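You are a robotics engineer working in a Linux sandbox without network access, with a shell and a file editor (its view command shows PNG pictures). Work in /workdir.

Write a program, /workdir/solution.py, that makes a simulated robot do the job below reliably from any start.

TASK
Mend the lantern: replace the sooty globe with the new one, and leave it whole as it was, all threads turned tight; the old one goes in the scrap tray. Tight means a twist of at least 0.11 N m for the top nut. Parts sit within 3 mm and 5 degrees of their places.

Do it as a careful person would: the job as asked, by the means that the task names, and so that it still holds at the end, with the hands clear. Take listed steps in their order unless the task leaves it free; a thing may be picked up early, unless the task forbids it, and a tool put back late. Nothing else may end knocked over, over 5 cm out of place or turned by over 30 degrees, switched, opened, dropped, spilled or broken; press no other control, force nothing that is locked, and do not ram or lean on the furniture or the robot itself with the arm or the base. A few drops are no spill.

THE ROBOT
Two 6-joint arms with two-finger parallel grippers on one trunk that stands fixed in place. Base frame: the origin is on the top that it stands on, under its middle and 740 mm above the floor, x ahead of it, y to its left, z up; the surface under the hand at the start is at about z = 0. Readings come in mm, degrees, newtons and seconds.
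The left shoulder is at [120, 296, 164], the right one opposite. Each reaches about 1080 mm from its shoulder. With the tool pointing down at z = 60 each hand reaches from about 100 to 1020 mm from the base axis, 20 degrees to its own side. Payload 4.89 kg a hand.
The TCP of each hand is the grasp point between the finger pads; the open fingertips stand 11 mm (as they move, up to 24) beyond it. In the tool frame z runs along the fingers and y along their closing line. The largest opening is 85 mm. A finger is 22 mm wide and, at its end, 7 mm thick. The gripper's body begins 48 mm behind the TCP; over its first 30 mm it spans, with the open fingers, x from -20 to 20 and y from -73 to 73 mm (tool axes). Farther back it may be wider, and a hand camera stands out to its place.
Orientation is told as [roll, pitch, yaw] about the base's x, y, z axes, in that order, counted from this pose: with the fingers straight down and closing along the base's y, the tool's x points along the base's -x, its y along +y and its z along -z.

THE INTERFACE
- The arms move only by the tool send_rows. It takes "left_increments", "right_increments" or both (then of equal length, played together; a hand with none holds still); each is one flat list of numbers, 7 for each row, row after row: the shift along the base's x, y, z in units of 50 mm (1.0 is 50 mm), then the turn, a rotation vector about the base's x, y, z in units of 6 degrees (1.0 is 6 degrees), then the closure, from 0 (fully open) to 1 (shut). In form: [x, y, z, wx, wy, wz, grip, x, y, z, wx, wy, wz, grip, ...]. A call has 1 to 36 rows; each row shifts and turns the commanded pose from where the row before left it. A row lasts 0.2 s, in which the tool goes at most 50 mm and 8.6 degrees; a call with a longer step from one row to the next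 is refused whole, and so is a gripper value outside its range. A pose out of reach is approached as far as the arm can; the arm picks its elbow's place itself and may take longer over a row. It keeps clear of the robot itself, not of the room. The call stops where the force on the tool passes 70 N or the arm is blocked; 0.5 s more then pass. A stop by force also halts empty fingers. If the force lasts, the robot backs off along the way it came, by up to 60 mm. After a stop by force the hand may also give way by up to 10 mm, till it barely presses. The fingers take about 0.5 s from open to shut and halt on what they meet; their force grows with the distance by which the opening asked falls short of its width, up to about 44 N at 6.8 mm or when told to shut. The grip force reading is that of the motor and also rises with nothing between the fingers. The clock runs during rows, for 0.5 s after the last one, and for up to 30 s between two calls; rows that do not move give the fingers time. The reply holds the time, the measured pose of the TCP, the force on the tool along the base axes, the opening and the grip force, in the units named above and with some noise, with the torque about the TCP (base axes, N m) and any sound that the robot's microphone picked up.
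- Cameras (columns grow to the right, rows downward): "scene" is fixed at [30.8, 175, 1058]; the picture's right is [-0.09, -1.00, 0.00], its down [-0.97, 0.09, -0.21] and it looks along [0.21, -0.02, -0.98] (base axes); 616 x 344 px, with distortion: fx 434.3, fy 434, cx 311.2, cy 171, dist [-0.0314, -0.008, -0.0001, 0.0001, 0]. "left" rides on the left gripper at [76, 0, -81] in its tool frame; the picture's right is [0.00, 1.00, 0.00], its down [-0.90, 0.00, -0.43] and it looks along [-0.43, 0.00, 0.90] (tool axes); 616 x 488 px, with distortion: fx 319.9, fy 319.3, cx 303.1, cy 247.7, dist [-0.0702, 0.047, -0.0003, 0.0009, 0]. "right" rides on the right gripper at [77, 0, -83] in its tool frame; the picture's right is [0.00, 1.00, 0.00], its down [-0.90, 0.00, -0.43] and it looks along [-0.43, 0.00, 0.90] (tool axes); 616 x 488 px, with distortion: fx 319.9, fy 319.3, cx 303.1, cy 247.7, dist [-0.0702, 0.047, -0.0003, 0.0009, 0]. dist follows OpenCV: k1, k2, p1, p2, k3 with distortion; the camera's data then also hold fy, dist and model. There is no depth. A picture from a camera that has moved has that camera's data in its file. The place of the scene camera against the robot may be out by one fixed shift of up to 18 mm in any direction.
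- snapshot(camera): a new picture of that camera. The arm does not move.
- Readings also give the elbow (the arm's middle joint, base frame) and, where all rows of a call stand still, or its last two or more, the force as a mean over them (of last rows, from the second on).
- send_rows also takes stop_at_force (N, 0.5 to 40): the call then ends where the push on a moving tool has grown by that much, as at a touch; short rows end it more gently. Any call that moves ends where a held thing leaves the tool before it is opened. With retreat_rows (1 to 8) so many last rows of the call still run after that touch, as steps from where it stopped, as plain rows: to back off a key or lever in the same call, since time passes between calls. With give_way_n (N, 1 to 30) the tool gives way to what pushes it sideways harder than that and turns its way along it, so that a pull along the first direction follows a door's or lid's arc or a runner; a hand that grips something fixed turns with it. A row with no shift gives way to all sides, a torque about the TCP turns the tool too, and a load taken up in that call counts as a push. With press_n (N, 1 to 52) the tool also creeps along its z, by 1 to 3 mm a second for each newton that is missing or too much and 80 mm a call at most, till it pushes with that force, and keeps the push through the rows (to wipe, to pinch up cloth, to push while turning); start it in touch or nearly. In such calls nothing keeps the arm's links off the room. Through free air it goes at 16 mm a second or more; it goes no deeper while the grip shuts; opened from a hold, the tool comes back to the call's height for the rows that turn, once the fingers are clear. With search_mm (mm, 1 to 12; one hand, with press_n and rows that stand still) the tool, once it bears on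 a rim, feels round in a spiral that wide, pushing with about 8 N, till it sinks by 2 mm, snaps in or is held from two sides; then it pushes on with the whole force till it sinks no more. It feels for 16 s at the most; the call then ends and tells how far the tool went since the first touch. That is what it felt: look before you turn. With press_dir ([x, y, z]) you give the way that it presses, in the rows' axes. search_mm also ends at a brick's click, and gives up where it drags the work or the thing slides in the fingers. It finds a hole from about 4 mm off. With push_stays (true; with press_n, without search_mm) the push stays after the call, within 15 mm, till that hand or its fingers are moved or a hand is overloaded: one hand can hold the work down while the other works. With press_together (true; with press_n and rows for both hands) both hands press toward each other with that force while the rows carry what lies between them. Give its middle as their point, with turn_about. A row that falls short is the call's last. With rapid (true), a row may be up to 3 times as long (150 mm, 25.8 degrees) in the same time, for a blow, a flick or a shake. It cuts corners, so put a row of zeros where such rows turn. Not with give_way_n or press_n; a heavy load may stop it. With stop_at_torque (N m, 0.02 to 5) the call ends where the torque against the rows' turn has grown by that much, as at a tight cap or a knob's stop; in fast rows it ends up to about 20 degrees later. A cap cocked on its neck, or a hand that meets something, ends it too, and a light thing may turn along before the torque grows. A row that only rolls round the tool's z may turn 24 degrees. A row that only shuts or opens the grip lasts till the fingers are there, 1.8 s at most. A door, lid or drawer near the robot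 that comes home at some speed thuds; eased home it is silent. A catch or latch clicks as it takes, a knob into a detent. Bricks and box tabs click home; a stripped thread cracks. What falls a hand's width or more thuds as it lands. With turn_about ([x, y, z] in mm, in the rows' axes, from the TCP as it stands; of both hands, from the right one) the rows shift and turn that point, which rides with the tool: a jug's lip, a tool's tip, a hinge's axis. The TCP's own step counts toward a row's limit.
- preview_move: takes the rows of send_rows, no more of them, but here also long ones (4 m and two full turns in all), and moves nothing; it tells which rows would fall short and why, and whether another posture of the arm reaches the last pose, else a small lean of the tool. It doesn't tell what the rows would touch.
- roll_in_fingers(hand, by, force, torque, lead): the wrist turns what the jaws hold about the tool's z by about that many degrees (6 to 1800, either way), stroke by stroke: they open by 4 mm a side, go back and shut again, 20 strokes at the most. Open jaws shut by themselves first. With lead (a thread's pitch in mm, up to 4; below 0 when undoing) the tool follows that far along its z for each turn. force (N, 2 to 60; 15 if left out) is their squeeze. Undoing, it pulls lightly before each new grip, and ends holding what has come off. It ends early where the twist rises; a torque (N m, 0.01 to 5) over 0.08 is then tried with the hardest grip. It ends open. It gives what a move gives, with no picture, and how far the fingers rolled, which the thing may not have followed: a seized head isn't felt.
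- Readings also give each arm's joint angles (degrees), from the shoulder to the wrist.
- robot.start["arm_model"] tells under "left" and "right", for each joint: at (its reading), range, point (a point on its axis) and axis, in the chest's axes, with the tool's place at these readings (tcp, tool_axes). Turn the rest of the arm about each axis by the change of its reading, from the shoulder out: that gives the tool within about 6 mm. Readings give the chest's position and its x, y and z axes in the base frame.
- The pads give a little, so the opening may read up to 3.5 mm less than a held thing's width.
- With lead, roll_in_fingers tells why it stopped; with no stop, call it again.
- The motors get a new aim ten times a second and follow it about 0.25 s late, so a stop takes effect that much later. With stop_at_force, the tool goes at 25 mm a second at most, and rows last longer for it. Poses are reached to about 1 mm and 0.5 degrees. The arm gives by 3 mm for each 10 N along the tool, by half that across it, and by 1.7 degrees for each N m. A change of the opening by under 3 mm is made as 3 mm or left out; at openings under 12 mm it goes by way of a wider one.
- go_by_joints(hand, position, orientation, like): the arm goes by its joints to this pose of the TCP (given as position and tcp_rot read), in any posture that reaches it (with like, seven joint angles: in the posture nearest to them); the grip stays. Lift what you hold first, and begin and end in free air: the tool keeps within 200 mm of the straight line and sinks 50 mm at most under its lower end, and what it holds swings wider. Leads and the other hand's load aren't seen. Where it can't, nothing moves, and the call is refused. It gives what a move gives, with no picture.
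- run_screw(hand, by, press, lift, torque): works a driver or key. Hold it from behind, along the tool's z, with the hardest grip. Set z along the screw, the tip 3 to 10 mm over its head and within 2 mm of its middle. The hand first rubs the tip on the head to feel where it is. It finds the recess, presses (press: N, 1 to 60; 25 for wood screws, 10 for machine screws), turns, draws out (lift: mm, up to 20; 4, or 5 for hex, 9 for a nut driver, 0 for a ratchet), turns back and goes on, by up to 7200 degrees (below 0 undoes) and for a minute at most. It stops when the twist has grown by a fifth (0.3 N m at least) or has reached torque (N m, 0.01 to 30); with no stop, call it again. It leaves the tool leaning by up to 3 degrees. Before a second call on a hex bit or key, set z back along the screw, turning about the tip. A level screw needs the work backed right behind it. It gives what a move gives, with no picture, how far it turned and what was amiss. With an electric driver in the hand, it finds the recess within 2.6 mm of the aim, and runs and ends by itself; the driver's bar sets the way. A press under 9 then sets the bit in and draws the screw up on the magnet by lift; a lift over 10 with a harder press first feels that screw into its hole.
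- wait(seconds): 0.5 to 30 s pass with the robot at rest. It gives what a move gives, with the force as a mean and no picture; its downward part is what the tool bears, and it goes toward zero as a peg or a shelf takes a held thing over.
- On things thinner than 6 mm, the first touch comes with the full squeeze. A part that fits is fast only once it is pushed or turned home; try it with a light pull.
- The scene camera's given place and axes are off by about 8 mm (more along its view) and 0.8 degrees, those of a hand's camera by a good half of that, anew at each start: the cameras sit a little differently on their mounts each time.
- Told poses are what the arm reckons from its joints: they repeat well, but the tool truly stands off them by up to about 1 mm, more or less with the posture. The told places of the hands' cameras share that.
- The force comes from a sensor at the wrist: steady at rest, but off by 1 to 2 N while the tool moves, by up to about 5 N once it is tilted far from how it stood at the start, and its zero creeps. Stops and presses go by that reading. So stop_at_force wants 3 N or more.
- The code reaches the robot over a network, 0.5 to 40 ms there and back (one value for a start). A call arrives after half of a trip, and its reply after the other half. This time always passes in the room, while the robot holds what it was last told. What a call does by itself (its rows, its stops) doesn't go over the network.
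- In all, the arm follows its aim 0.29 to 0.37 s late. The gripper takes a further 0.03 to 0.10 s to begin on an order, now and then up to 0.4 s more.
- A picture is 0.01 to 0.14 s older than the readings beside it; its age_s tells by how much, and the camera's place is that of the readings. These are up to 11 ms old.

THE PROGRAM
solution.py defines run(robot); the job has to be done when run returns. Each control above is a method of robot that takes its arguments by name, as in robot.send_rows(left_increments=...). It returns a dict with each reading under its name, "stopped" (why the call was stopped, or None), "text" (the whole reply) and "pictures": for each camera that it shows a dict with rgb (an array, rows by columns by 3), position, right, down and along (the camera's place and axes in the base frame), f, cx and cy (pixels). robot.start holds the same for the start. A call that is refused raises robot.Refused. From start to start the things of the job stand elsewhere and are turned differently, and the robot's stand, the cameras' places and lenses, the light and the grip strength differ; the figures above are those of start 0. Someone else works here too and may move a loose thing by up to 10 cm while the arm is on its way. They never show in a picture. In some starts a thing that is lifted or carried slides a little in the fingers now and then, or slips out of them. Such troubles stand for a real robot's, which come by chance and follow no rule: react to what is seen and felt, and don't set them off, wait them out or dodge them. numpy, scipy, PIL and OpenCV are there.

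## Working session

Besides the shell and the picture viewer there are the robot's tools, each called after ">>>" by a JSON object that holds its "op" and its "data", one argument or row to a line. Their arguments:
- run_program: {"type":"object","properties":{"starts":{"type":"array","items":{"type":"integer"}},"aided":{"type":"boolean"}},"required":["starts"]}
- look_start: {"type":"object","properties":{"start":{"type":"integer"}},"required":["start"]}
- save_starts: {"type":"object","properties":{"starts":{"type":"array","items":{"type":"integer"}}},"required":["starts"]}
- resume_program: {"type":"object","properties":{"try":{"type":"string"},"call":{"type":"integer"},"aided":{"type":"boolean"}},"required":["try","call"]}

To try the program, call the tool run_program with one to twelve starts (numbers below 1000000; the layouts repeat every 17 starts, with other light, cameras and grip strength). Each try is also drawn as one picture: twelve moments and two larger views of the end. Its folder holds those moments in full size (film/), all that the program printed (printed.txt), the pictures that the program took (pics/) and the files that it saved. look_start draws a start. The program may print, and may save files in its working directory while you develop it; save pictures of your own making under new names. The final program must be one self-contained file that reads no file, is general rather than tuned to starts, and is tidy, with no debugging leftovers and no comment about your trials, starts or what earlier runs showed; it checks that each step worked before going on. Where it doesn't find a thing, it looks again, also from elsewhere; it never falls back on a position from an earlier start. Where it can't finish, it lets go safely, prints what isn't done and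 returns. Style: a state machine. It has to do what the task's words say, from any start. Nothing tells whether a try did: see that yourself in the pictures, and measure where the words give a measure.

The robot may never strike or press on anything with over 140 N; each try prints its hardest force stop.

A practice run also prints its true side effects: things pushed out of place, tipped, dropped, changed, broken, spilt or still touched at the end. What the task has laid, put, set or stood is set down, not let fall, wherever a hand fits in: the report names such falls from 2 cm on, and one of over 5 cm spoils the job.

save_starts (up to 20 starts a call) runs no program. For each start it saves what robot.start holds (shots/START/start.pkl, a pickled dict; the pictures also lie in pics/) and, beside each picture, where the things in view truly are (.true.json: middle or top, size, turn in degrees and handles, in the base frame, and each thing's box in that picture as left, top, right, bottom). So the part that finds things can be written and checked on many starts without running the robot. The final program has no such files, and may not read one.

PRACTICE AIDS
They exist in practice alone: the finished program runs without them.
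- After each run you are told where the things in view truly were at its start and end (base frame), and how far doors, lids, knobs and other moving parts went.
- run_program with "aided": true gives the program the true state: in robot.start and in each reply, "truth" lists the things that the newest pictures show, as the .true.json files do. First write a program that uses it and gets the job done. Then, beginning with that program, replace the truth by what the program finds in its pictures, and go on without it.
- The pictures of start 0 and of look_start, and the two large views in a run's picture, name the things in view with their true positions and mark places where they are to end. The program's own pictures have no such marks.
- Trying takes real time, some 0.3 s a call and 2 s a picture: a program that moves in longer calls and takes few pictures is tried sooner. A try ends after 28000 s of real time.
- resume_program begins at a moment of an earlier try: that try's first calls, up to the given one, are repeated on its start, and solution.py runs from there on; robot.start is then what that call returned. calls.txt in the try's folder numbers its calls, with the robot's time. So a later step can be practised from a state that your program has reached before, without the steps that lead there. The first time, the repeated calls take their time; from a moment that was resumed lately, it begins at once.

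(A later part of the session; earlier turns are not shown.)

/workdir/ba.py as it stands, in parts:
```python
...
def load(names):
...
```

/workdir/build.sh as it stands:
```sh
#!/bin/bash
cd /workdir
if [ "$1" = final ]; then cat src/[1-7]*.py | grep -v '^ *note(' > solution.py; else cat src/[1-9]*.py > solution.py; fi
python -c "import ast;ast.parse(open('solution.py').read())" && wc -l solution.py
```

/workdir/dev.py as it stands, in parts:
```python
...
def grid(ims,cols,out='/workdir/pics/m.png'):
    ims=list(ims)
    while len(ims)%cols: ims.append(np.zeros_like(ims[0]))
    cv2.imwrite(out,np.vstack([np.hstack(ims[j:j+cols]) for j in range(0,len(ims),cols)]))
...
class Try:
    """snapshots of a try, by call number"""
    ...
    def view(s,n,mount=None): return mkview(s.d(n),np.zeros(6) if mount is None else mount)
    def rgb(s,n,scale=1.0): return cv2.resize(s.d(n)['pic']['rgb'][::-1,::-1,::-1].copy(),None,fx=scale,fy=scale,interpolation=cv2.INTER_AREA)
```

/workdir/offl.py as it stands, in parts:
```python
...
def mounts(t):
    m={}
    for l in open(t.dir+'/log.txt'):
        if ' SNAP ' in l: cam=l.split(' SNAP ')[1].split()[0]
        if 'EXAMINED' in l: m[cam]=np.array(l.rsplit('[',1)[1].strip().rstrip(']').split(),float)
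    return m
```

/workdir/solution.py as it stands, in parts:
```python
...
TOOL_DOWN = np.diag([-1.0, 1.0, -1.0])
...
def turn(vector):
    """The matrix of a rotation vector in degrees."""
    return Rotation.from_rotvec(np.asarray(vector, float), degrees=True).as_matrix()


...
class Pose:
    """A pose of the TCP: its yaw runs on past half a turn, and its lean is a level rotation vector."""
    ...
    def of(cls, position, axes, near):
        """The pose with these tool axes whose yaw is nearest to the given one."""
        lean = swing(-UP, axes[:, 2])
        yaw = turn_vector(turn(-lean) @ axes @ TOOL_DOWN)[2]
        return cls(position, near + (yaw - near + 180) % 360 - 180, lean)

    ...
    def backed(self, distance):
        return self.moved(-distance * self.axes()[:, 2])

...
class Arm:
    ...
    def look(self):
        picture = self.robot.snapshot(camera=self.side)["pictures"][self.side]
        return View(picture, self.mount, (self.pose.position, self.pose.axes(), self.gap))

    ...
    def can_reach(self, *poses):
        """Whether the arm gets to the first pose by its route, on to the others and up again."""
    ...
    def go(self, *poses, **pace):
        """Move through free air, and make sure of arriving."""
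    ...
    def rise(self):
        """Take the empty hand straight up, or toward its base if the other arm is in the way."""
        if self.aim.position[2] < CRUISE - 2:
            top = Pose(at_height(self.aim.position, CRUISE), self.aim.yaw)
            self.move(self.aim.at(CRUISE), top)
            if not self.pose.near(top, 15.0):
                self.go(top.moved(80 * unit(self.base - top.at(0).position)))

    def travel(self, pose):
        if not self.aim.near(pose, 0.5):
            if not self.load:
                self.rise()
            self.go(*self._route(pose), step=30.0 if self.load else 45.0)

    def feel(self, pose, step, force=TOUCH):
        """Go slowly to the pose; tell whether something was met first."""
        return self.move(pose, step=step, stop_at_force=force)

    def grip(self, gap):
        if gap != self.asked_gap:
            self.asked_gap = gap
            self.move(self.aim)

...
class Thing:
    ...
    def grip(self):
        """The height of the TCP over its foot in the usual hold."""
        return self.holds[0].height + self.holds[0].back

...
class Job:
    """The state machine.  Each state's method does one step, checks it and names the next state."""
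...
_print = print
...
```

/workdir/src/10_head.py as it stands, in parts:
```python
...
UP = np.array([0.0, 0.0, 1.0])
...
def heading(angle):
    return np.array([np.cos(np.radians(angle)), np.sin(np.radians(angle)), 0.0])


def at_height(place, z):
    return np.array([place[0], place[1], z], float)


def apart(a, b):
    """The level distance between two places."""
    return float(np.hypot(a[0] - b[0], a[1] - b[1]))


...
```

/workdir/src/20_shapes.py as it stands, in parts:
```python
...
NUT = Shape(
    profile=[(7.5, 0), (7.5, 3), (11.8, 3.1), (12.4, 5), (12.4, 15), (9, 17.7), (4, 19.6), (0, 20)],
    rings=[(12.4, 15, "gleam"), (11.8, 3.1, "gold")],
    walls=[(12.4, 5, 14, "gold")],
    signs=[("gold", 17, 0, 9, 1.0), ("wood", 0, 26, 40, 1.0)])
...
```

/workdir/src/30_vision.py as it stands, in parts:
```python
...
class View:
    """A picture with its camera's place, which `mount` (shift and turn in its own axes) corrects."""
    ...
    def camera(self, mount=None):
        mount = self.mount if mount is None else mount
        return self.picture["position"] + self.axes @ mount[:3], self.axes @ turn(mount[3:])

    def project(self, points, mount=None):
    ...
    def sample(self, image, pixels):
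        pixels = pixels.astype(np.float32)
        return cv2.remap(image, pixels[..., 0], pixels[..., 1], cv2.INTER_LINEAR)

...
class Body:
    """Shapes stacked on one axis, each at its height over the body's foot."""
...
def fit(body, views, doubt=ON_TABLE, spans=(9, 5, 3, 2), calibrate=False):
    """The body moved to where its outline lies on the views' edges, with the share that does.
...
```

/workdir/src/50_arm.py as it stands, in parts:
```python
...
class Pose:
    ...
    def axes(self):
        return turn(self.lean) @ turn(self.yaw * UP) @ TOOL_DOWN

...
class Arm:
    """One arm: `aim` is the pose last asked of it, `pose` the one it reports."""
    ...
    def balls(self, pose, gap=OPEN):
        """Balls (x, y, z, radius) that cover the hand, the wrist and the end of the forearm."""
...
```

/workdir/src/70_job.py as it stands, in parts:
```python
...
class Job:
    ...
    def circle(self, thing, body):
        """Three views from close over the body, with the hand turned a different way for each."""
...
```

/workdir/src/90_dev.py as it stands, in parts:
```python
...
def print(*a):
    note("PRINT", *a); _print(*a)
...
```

View /workdir/pics/m.png

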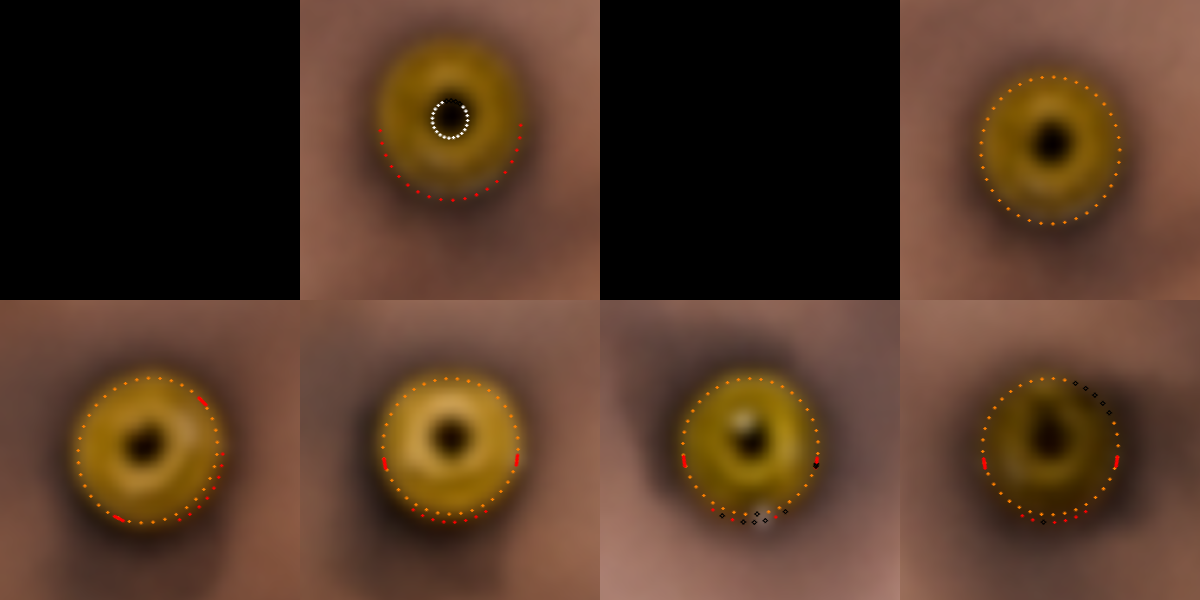

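```bash
cd /workdir && python - <<'EOF'
from offl import *
ims=[]
def crop(t,n,m):
    d=t.d(n); x=[x for x in d['truth'] if x['name']=='top nut'][0]
    v=t.view(n,m); c=np.array(x['centre']); p=v.project(c); r=1.5*np.linalg.norm(v.project(c+v.camera()[1][:,0]*12.4)-p)
    s=200/(2*r); M=np.array([[-s,0,100+s*p[0]],[0,-s,100+s*p[1]]])
    im=cv2.warpAffine(d['pic']['rgb'][:,:,::-1].copy(),M,(200,200),flags=cv2.INTER_CUBIC)
    cv2.putText(im,f"{n} t{x['tilt']} z{d['pos'][2]:.0f}",(3,14),0,0.5,(255,255,255),1); return im
for name in ('019_start20','018_start14','018_start1','018_start13','018_start12','017_start6'):
    t=Try(name); m=mounts(t); last=None; k=0
    for n in t.snaps:
        d=t.snaps[n]; x=[x for x in d['truth'] or [] if x['name']=='top nut']
        if x and 'circle' in t.who[n] and apart(x[0]['centre'],d['pos'])<15 and x[0]['centre'][2]<20:
            ims.append(crop(t,n,m.get(d['cam'])))
print(len(ims)); grid(ims[:30],6)
EOF
```

```text
Traceback (most recent call last):
  File "<stdin>", line 10, in <module>
  File "/workdir/offl.py", line 27, in mounts
    if 'EXAMINED' in l: m[cam]=np.array(l.rsplit('[',1)[1].strip().rstrip(']').split(),float)
                               ~~~~~~~~^^^^^^^^^^^^^^^^^^^^^^^^^^^^^^^^^^^^^^^^^^^^^^^^^^^^^^
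ValueError: could not convert string to float: '1.]'
```

View /workdir/pics/m.png

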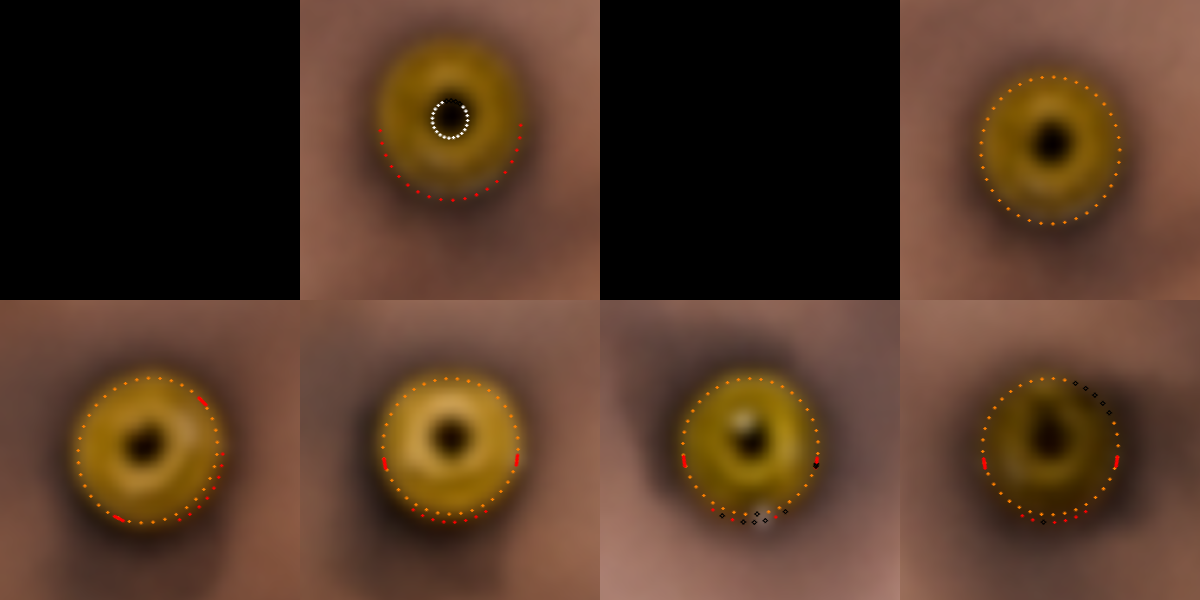

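```bash
cd /workdir && cat >> offl.py <<'EOF'
def crop(t,n,m,name='top nut',rad=12.4,size=200):
    d=t.d(n); x=[x for x in d['truth'] if x['name']==name][0]
    v=t.view(n,m); c=np.array(x['centre']); p=v.project(c); r=1.5*np.linalg.norm(v.project(c+v.camera()[1][:,0]*rad)-p)
    s=size/(2*r); M=np.array([[-s,0,size/2+s*p[0]],[0,-s,size/2+s*p[1]]])
    im=cv2.warpAffine(d['pic']['rgb'][:,:,::-1].copy(),M,(size,size),flags=cv2.INTER_CUBIC)
    cv2.putText(im,f"{n} t{x['tilt']} z{d['pos'][2]:.0f}",(3,14),0,0.5,(255,255,255),1); return im
EOF
python - <<'EOF'
from offl import *
ims=[]
for name in ('019_start20','018_start14','018_start1','018_start13','018_start12','019_start33','019_start22'):
    t=Try(name); m=mounts(t); last=None; k=0
    for n in t.snaps:
        d=t.snaps[n]; x=[x for x in d['truth'] or [] if x['name']=='top nut']
        if x and 'circle' in t.who[n] and apart(x[0]['centre'],d['pos'])<15 and x[0]['centre'][2]<20:
            ims.append(crop(t,n,m.get(d['cam'])))
print(len(ims)); grid(ims[:30],6)
EOF
```

```text
48
```

View /workdir/pics/m.png

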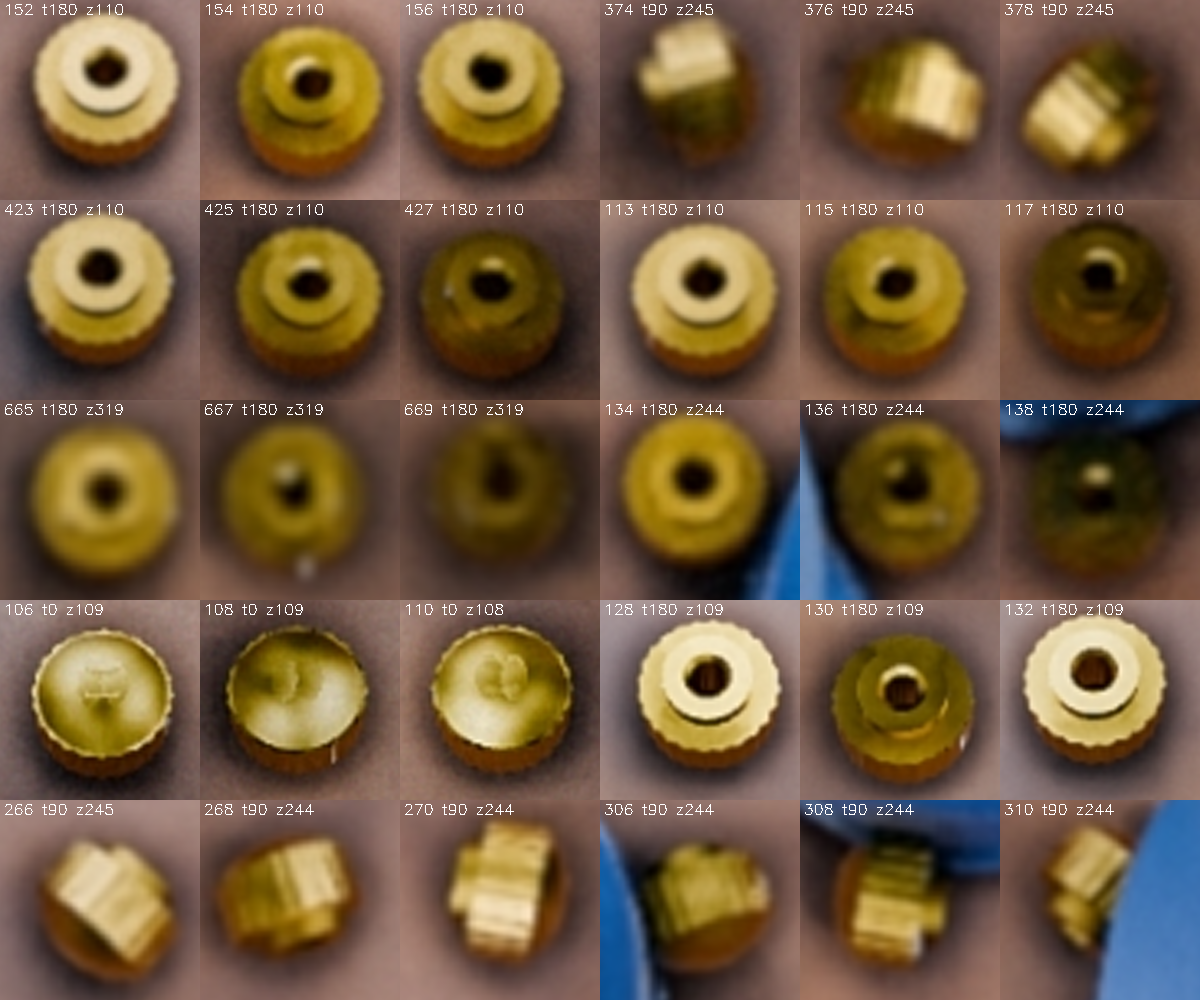

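```bash
cd /workdir && python - <<'EOF'
from offl import *
C=np.array([heading(a) for a in range(0,360,30)])
res={0:[],180:[]}
for name in ('019_start20','018_start14','018_start1','018_start13','018_start12','019_start33','019_start22','019_start18','019_start21','019_start24','019_start25','019_start28'):
    t=Try(name); m=mounts(t); cnt={0:0,180:0}
    for n in t.snaps:
        d=t.snaps[n]; x=[x for x in d['truth'] or [] if x['name']=='top nut']
        if x and x[0]['tilt'] in res and apart(x[0]['centre'],d['pos'])<70 and x[0]['centre'][2]<12 and d['pos'][2]>70 and d['gap']>80 and cnt[x[0]['tilt']]<9:
            v=t.view(n,m.get(d['cam'])); b=fit(Body([(NUT,0)],at_height(x[0]['centre'],0)),[v])
            if b.support<0.5: continue
            cnt[x[0]['tilt']]+=1
            g=lambda r: v.sample(v.rgb,v.project(b.foot+19*UP+r*C)[None])[0,:,:2].mean()
            res[x[0]['tilt']].append((round(float(g(1.2)/g(6)),2),int(g(6)),int(d['pos'][2])))
for k in res: print(k,sorted(res[k]))
EOF
grep "PRINT\|EXAMINED" runs/019_start33/log.txt -n | cut -c1-120; grep -o "^[0-9]* \|nut\[[^]]*\]y-*[0-9]*t[0-9]*" runs/019_start33/log.txt | awk '/^[0-9]/{n=$1} /nut/{if($0!=p)print n,$0; p=$0}' | tail -12 | tr '\n' ';'
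```

```text
0 [(0.9, 170, 318), (0.91, 127, 82), (0.93, 161, 110), (0.94, 179, 148), (0.96, 158, 108), (0.98, 140, 82), (0.98, 157, 320), (1.0, 139, 82), (1.0, 142, 81), (1.0, 151, 110), (1.0, 178, 319), (1.0, 178, 320), (1.0, 180, 108), (1.0, 181, 319), (1.01, 158, 320), (1.02, 159, 319), (1.02, 167, 320), (1.02, 175, 320), (1.03, 142, 108), (1.03, 180, 319), (1.04, 134, 82), (1.05, 133, 83), (1.07, 175, 110), (1.08, 151, 83), (1.12, 179, 148)]
180 [(0.02, 164, 109), (0.06, 100, 109), (0.06, 171, 110), (0.06, 213, 110), (0.08, 124, 109), (0.08, 161, 110), (0.08, 228, 150), (0.09, 147, 243), (0.11, 63, 400), (0.11, 142, 319), (0.13, 68, 110), (0.13, 107, 319), (0.14, 64, 400), (0.14, 116, 109), (0.15, 181, 109), (0.17, 75, 320), (0.17, 90, 243), (0.19, 87, 318), (0.21, 181, 109), (0.25, 65, 400), (0.28, 136, 399), (0.29, 112, 399), (0.29, 131, 318), (0.3, 126, 399), (0.31, 112, 399), (0.32, 77, 109), (0.34, 63, 400), (0.36, 42, 244), (0.36, 128, 399), (0.41, 87, 319), (0.41, 116, 400)]
39:      * EXAMINED lantern Where.TABLE [247.46  -1.91  97.  ] 0.00 [0. 0. 1.] 0.90 [ 1.24  3.24 -6.61  0.23 -0.04  0.22
196:      * EXAMINED lantern Where.TABLE [248.85  -3.92  97.  ] 0.00 [0. 0. 1.] 0.83 [ 3.53 -1.39 -0.03 -0.09 -0.21  0.4
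297:      * PRINT thread: the part has slipped out of the left hand
340:      * EXAMINED top nut Where.TABLE [ 282.2  -104.36   12.4 ] 90.00 [0.1 1.  0. ] 0.69 [ 1.24  3.24 -6.61  0.23 -0.
350:      * PRINT take: the top nut is not as it was
394:      * EXAMINED top nut Where.TABLE [201.48 -51.04  12.4 ] 90.00 [-0.77  0.64  0.  ] 0.67 [ 1.24  3.24 -6.61  0.23 
428:      * PRINT take: the fingers do not get round the top nut
488:      * EXAMINED top nut Where.TABLE [201.68 -50.77  12.4 ] 90.00 [-0.81  0.59  0.  ] 0.71 [ 1.24  3.24 -6.61  0.23 
521:      * PRINT take: the fingers do not get round the top nut
581:      * EXAMINED top nut Where.TABLE [201.61 -50.43  12.4 ] 90.00 [-0.82  0.58  0.  ] 0.75 [ 1.24  3.24 -6.61  0.23 
615:      * PRINT take: the fingers do not get round the top nut
675:      * EXAMINED top nut Where.TABLE [201.57 -50.6   12.4 ] 90.00 [-0.89  0.46  0.  ] 0.74 [ 1.24  3.24 -6.61  0.23 
678:      * PRINT take: no hand can get at the top nut
738:      * EXAMINED top nut Where.TABLE [201.68 -50.72  12.4 ] 90.00 [-0.84  0.55  0.  ] 0.67 [ 1.24  3.24 -6.61  0.23 
772:      * PRINT take: the fingers do not get round the top nut
777:      * PRINT Not done: the top nut is not in its place; the top nut is not known to be tight.
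4 nut[249.0, -3.0, 194.0]y-67t0;85 nut[248.0, -4.0, 210.0]y115t0;88 nut[296.0, -171.0, 35.0]y108t0;93 nut[296.0, -172.0, 10.0]y108t0;236 nut[295.0, -171.0, 22.0]y107t0;245 nut[284.0, -106.0, 13.0]y176t90;278 nut[203.0, -53.0, 13.0]y52t90;
```

```bash
cd /workdir && sed -n '341,350p;395,428p' runs/019_start33/log.txt | sed 's/tank\[[^]]*\]y-*[0-9]*t0//; s/hood\[[^]]*\]y-*[0-9]*t0//; s/new\[[^]]*\]y-*[0-9]*t0//; s/soo\[[^]]*\]y-*[0-9]*t0//; s/tray\[[^]]*\]y-*[0-9]*t0//;s/ \+/ /g;s/take.close_in.//' | cut -c1-175 | head -26; python - <<'EOF'
from offl import *
t=Try('019_start33'); m=mounts(t)
ns=[n for n in t.snaps if 270<n<325 and 'close_in' in t.who[n]]; print(ns)
grid([t.rgb(n,0.9) for n in ns[:2]],2)
EOF
```

```text
 * choose 84.39 [ 0. -0. 0.] room 13.97
273 415.7 overlook/travel/rise/move l x4 [282.8, -105.0, 319.8] [-0.1, -0.1, -173.7] F[0.5, -0.4, -0.1] T0.01 g85.1/0.0 
274 423.5 overlook/travel/go/move l x36 [285.5, -48.6, 320.1] [0.1, 0.0, 84.2] F[0.4, -0.4, 0.1] T0.01 g85.1/0.1 
275 424.5 overlook/travel/go/move l x2 [287.9, -49.4, 320.2] [0.1, 0.0, 84.2] F[0.4, -0.1, 0.2] T0.02 g85.1/0.1 
276 overlook/look SNAP left nut[284.0, -106.0, 13.0]y176t90 
 * fit follow v1 1 12 [ 282.02 -114.3 12.4 ] d [0.8 0.02 0. ] lean [-89.57 8.79] sup 0.59
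277 427.1 travel/go/move l x10 [283.5, -100.6, 58.0] [0.1, 0.0, 84.2] F[0.5, 0.3, 0.6] T0.02 g85.1/0.1 
278 look SNAP left nut[203.0, -53.0, 13.0]y52t90 
 * fit follow v1 1 12 [ 282.02 -114.3 12.4 ] d [0. 0. 0.] lean [-89.57 8.79] sup 0.00
 * PRINT take: the top nut is not as it was
311 478.0 take/choose_grasp/grasp_pose/use/travel/rise/move l x4 [203.0, -52.3, 319.5] [0.0, -0.3, -177.3] F[0.2, 0.1, -0.3] T0.02 g85.1/0.0 
312 484.0 take/choose_grasp/grasp_pose/use/travel/go/move l x27 [370.5, 440.1, 398.3] [-0.2, -0.1, 0.0] F[0.4, -0.5, -0.2] T0.02 g85.1/0.1 
 * choose 50.47 [11.57 -9.55 0. ] room 4.69
315 488.0 overlook/travel/go/move l x16 [237.0, -8.1, 318.0] [-0.1, -0.1, 50.3] F[0.7, 0.3, 0.4] T0.03 g85.1/0.0 
316 489.0 overlook/travel/go/move l x2 [236.5, -9.3, 320.1] [-0.1, 0.0, 50.8] F[0.3, 0.3, -0.1] T0.02 g85.1/0.1 
317 overlook/look SNAP left nut[203.0, -53.0, 13.0]y52t90 
 * fit follow v1 1 12 [209.87 -56.67 12.4 ] d [0.68 0.73 0. ] lean [-57.28 -69.42] sup 0.60
318 491.7 travel/go/move l x10 [194.0, -60.2, 59.0] [-0.1, -14.9, 50.9] F[0.4, -0.3, 0.6] T0.03 g85.1/0.0 
319 look SNAP left nut[203.0, -53.0, 13.0]y52t90 
 * fit follow v1 1 12 [209.25 -57.74 12.4 ] d [-0.62 -1.07 0. ] lean [-57.28 -69.42] sup 0.67
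320 492.7 go/move l x2 [193.5, -61.6, 59.1] [-0.1, -14.9, 50.9] F[0.1, -0.3, 0.6] T0.02 g52.4/0.0 
321 494.2 feel/move l x10 {'stop_at_force': 3.5} [195.3, -60.1, 50.9] [-0.2, -15.1, 50.9] F[-0.5, -1.2, 1.0] T0.02 g52.4/0.0 stopped in row 5 (left hand): the force on the too
322 495.2 go/move l x2 [193.3, -61.3, 58.6] [0.1, -14.7, 50.3] F[0.3, -0.4, -0.1] T0.02 g52.4/0.2 
323 look SNAP left nut[203.0, -53.0, 13.0]y52t90 
 * fit follow v1 1 12 [209.04 -58.03 12.4 ] d [-0.21 -0.29 0. ] lean [-57.28 -69.42] sup 0.65
324 496.2 go/move l x2 [193.3, -61.3, 58.6] [0.1, -14.7, 50.3] F[0.0, -0.4, -0.1] T0.01 g52.4/0.1 
[276, 278, 317, 319, 323]
```

View /workdir/pics/m.png

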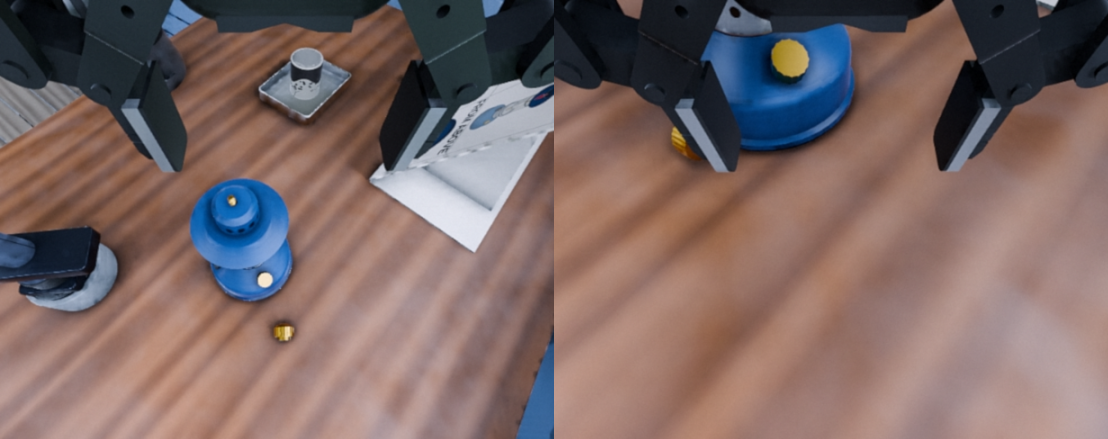

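```bash
cd /workdir && python - <<'EOF'
from offl import *
t=Try('019_start33'); m=mounts(t)
a=t.rgb(319,1.0)
f=sorted(glob.glob(t.dir+'/film/*.png')); print(f)
u=Try('018_start13')
grid([a,u.rgb(584,1.0)],2)
print([x for x in t.snaps[319]['truth'] if 'tank' in x['name']])
EOF
```

```text
['/workdir/runs/019_start33/film/00_0s.png', '/workdir/runs/019_start33/film/01_40s.png', '/workdir/runs/019_start33/film/02_77s.png', '/workdir/runs/019_start33/film/03_105s.png', '/workdir/runs/019_start33/film/04_148s.png', '/workdir/runs/019_start33/film/05_213s.png', '/workdir/runs/019_start33/film/06_304s.png', '/workdir/runs/019_start33/film/07_424s.png', '/workdir/runs/019_start33/film/08_586s.png', '/workdir/runs/019_start33/film/09_689s.png', '/workdir/runs/019_start33/film/10_807s.png', '/workdir/runs/019_start33/film/11_919s.png']
[{'name': 'lantern tank', 'centre': [248.0, -3.0, 97.0], 'size': [116.0, 116.0, 194.0], 'yaw': -67.0, 'tilt': 0, 'foot_top_z': [0.0, 194.0]}]
```

View /workdir/pics/m.png

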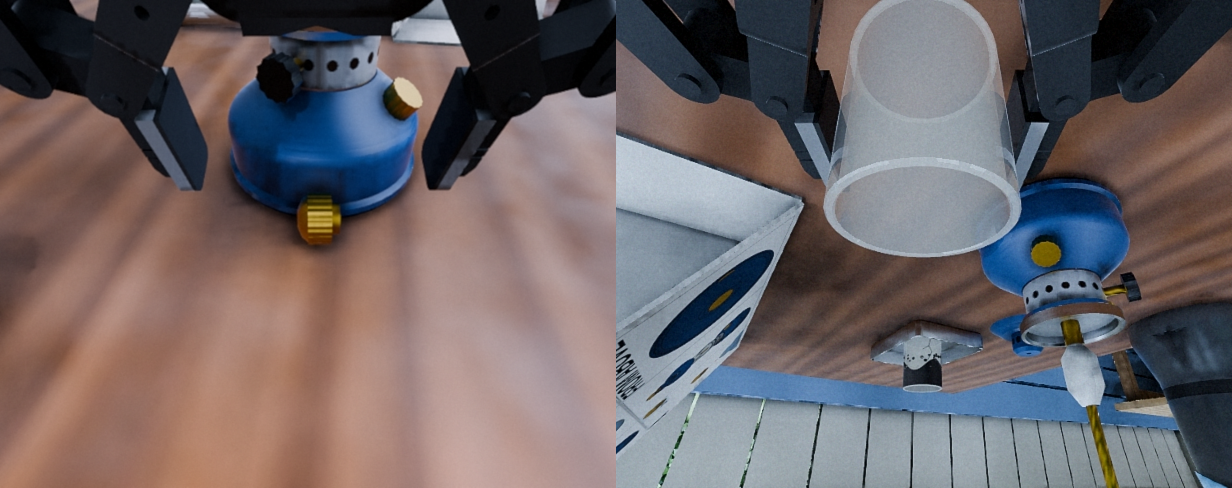

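```bash
cd /workdir && grep "close_in/feel" runs/019_start33/log.txt | tail -20 | sed 's/take.close_in.feel.move//; s/{.*}//; s/stopped in//; s/(left hand).*//' | cut -c1-150; python - <<'EOF'
import cv2,numpy as np
a=[cv2.imread(f'/workdir/runs/019_start33/film/{f}') for f in ('08_586s.png','09_689s.png','10_807s.png','07_424s.png')]
print(a[0].shape)
cv2.imwrite('/workdir/pics/m.png',np.vstack([np.hstack(a[:2]),np.hstack(a[2:])]))
EOF
```

```text
321 494.2  l x10  [195.3, -60.1, 50.9] [-0.2, -15.1, 50.9] F[-0.5, -1.2, 1.0] T0.02 g52.4/0.0  row 5 
325 497.6  l x10  [194.7, -60.1, 51.0] [0.1, -14.9, 50.3] F[-0.5, -1.2, 1.3] T0.02 g52.4/0.0  row 4 
329 501.1  l x10  [195.2, -59.0, 51.4] [0.0, -15.1, 50.3] F[-0.7, -1.3, 1.5] T0.03 g52.4/0.1  row 5 
333 504.6  l x10  [194.1, -59.2, 50.6] [0.0, -15.3, 50.8] F[-1.0, -1.7, 1.1] T0.03 g52.4/0.1  row 5 
337 508.1  l x10  [195.3, -59.7, 51.1] [-0.1, -14.8, 50.3] F[-0.7, -1.4, 1.3] T0.01 g52.4/0.1  row 4 
400 600.8  l x10  [194.6, -59.8, 51.6] [0.2, -14.9, 53.8] F[-0.4, -1.2, 1.1] T0.02 g52.4/0.0  row 4 
404 604.2  l x10  [195.3, -59.9, 51.3] [0.1, -15.1, 53.8] F[-0.9, -1.0, 1.4] T0.0 g52.4/0.1  row 4 
408 607.7  l x10  [195.1, -60.2, 50.9] [0.1, -15.0, 53.8] F[-0.4, -0.9, 1.2] T0.02 g52.4/0.1  row 4 
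412 611.2  l x10  [195.4, -59.8, 51.3] [0.1, -15.1, 53.8] F[-0.8, -1.2, 1.0] T0.01 g52.4/0.1  row 5 
416 614.6  l x10  [195.0, -59.9, 51.9] [-0.3, -14.9, 54.4] F[-0.3, -1.1, 1.1] T0.01 g52.4/0.1  row 4 
480 708.6  l x10  [196.0, -59.9, 51.1] [-0.1, -15.4, 54.6] F[-0.6, -2.0, 1.2] T0.01 g52.4/0.1  row 5 
484 712.0  l x10  [194.4, -59.6, 52.8] [0.1, -14.5, 55.0] F[-0.3, -1.3, 1.2] T0.03 g52.4/0.1  row 4 
488 715.4  l x10  [194.9, -59.6, 51.5] [-0.2, -15.1, 54.5] F[-0.1, -1.1, 1.0] T0.0 g52.4/0.1  row 4 
492 718.8  l x10  [195.9, -60.3, 51.0] [-0.2, -15.1, 54.6] F[-0.5, -1.0, 1.0] T-0.02 g52.4/0.1  row 4 
496 722.3  l x10  [194.7, -59.8, 51.7] [0.0, -14.9, 55.0] F[-0.5, -1.1, 1.1] T0.01 g52.4/0.0  row 4 
614 895.6  l x10  [195.4, -59.9, 52.6] [0.4, -14.9, 56.5] F[-1.1, -1.5, 1.3] T0.01 g52.4/0.0  row 4 
618 899.0  l x10  [195.6, -60.3, 51.9] [-0.4, -15.1, 56.6] F[-0.3, -1.2, 0.7] T0.0 g52.4/0.1  row 4 
622 902.4  l x10  [195.3, -59.8, 52.5] [-0.1, -14.9, 56.6] F[-0.7, -0.7, 1.2] T-0.01 g52.4/0.0  row 4 
626 905.8  l x10  [194.4, -60.1, 52.5] [0.2, -14.9, 56.5] F[-0.9, -0.8, 1.0] T0.0 g52.4/0.1  row 4 
630 909.1  l x10  [195.7, -60.2, 52.7] [0.2, -14.9, 56.5] F[-0.2, -0.6, 1.3] T-0.01 g52.4/0.0  row 4 
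(400, 640, 3)
```

View /workdir/pics/m.png

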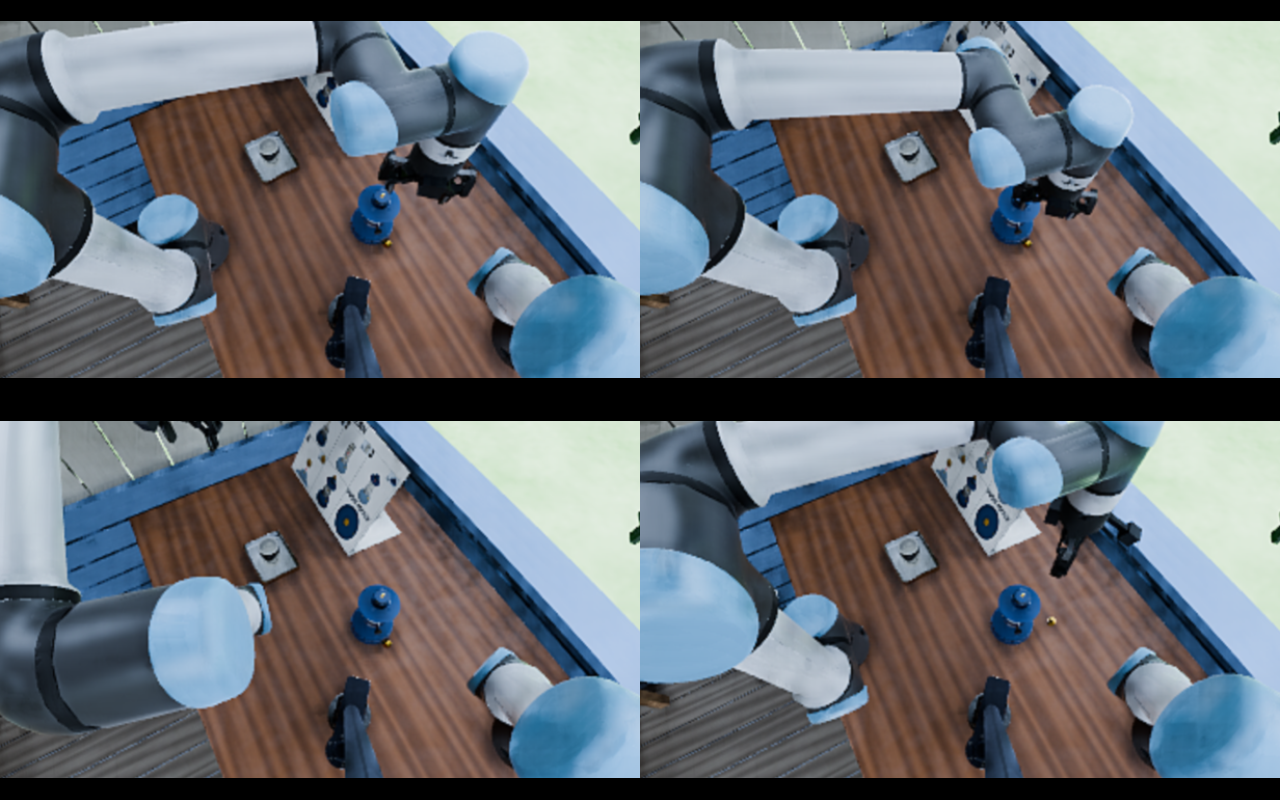

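```bash
cd /workdir && ./build.sh && cat >> solution.py <<'EOF'

def run(robot):
    job = Job(robot); L, R = job.arms
    R.travel(R.home)
    lean = np.array([11.57, -9.55, 0])
    g = Pose(np.array([201.5, -52.0, 28.0]) + [1, 0, 0], 50.5, lean)
    L.grip(52.0); L.travel(g.backed(32))
    _print(L.feel(g, 2.0), L.pose, L.force, robot.send_rows(left_increments=[0]*6+[1-52/85]+[0]*6+[1-52/85])["left_ft_torque"])
    for z in (130,):
        for pos, yaw in (((360, -260, z), 130.0), ((400, -170, z), 150.0)):
            p = Pose(np.array(pos, float), yaw - 180 - 0, 62 * heading(yaw - 90))
            p = Pose.of(p.position, turn(62 * heading(yaw - 90)) @ turn(yaw * UP) @ TOOL_DOWN, 100.0)
            if R.can_reach(p):
                R.travel(p); R.look()
            else: _print("no reach")
    L.go(g.backed(40)); L.rise()
EOF
```

```text
1770 solution.py
```

>>> {"op": "run_program", "data": {
  "starts": [33],
  "aided": true
}}

```text
start 33: the program ran to its end; ended at 30 s after 14 calls; force stops 0; side effects: none; picture: runs/020_start33/film.png
truly, at the start (base frame, mm): lantern tank middle [249.0, -3.0, 97.0], turned -67.0 degrees; new globe middle [140.0, -173.0, 35.0], turned -132.0 degrees; lantern hood middle [249.0, -3.0, 165.0], turned -67.0 degrees; top nut middle [249.0, -3.0, 194.0], turned -67.0 degrees; scrap tray top [375.0, 332.0, 4.0], turned -135.0 degrees; lantern leaflet middle [670.0, 185.0, 133.0], turned -137.0 degrees; scrap tray middle [375.0, 332.0, 13.0], turned -135.0 degrees
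truly, at the end (base frame, mm): lantern tank middle [249.0, -3.0, 97.0], turned -67.0 degrees; new globe middle [140.0, -173.0, 35.0], turned -132.0 degrees; lantern hood middle [249.0, -3.0, 165.0], turned -67.0 degrees; top nut middle [249.0, -3.0, 194.0], turned -67.0 degrees; sooty globe middle [249.0, -3.0, 119.0], turned -67.0 degrees; scrap tray top [375.0, 332.0, 4.0], turned -135.0 degrees
True Pose(position=array([198.2, -57.8,  54.8]), yaw=np.float64(50.48674595771436), lean=array([11.59, -9.68,  0.  ])) [-0.7 -1.1  0.8] [0.08, -0.05, 0.02]
```

```bash
cd /workdir && python - <<'EOF'
import cv2,numpy as np,glob
f=sorted(glob.glob('/workdir/runs/020_start33/pics/*right.png'))[1:]; print(f)
cv2.imwrite('/workdir/pics/m.png',np.hstack([cv2.imread(x)[::-1,::-1] for x in f]))
EOF
```

```text
['/workdir/runs/020_start33/pics/010_right.png', '/workdir/runs/020_start33/pics/015_right.png']
```

View /workdir/pics/m.png

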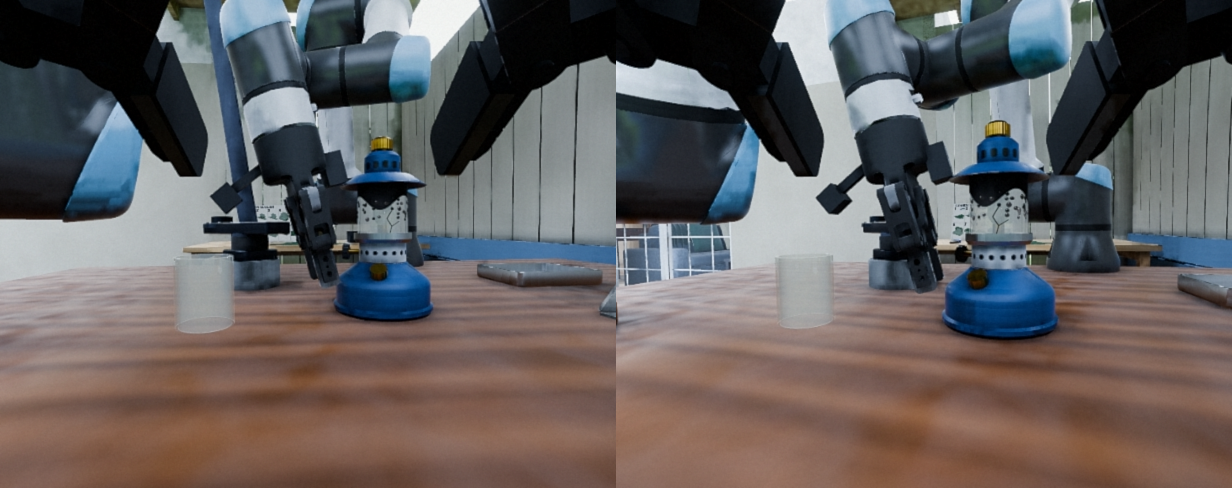

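```bash
cd /workdir && python - <<'EOF'
from offl import *
import json
ims=[]
P=Pose(np.array([198.2,-57.8,54.8]),50.49,np.array([11.59,-9.68,0]))
class A: pass
a=Arm.__new__(Arm); a.base=np.array([60,420,0.]); a.outward=1
for f in ('010','015'):
    j=json.load(open(f'runs/020_start33/pics/{f}_right.json')); rgb=cv2.imread(f'runs/020_start33/pics/{f}_right.png')
    j={k:(np.array(v) if isinstance(v,list) else v) for k,v in j.items()}; j['rgb']=rgb[:,:,::-1]
    if 'position' not in j: print(j.keys())
    v=View(j,np.array([3.53,-1.39,-0.03,-0.09,-0.21,0.4]),(np.array([0,0,5000.]),np.eye(3),85))
    s=2.4; c=np.array([340,330.]); 
    T=lambda p:(300-s*(p[0]-c[0]),400-s*(p[1]-c[1]))
    M=np.array([[-s,0,300+s*c[0]],[0,-s,400+s*c[1]]])
    im=cv2.warpAffine(np.clip(rgb**0.7*5.3,0,255).astype(np.uint8),M,(620,800),flags=cv2.INTER_CUBIC)
    eye,ax=v.camera()
    for x,y,z,r in a.balls(P,52):
        p=v.project(np.array([x,y,z])); q=v.project(np.array([x,y,z])+r*ax[:,0])
        cv2.circle(im,tuple(int(u) for u in T(p)),max(2,int(s*np.linalg.norm(p-q))),(0,255,0),1,cv2.LINE_AA)
    for xt in (-60,-40,60,80,100):
        for zt in (-60,-80,-100,-120,-140):
            cv2.circle(im,tuple(int(u) for u in T(v.project(P.position+P.axes()@[xt,0,zt]))),2,(0,0,255),-1)
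    ims.append(im)
grid(ims,2)
EOF
```

```text
(no output)
```

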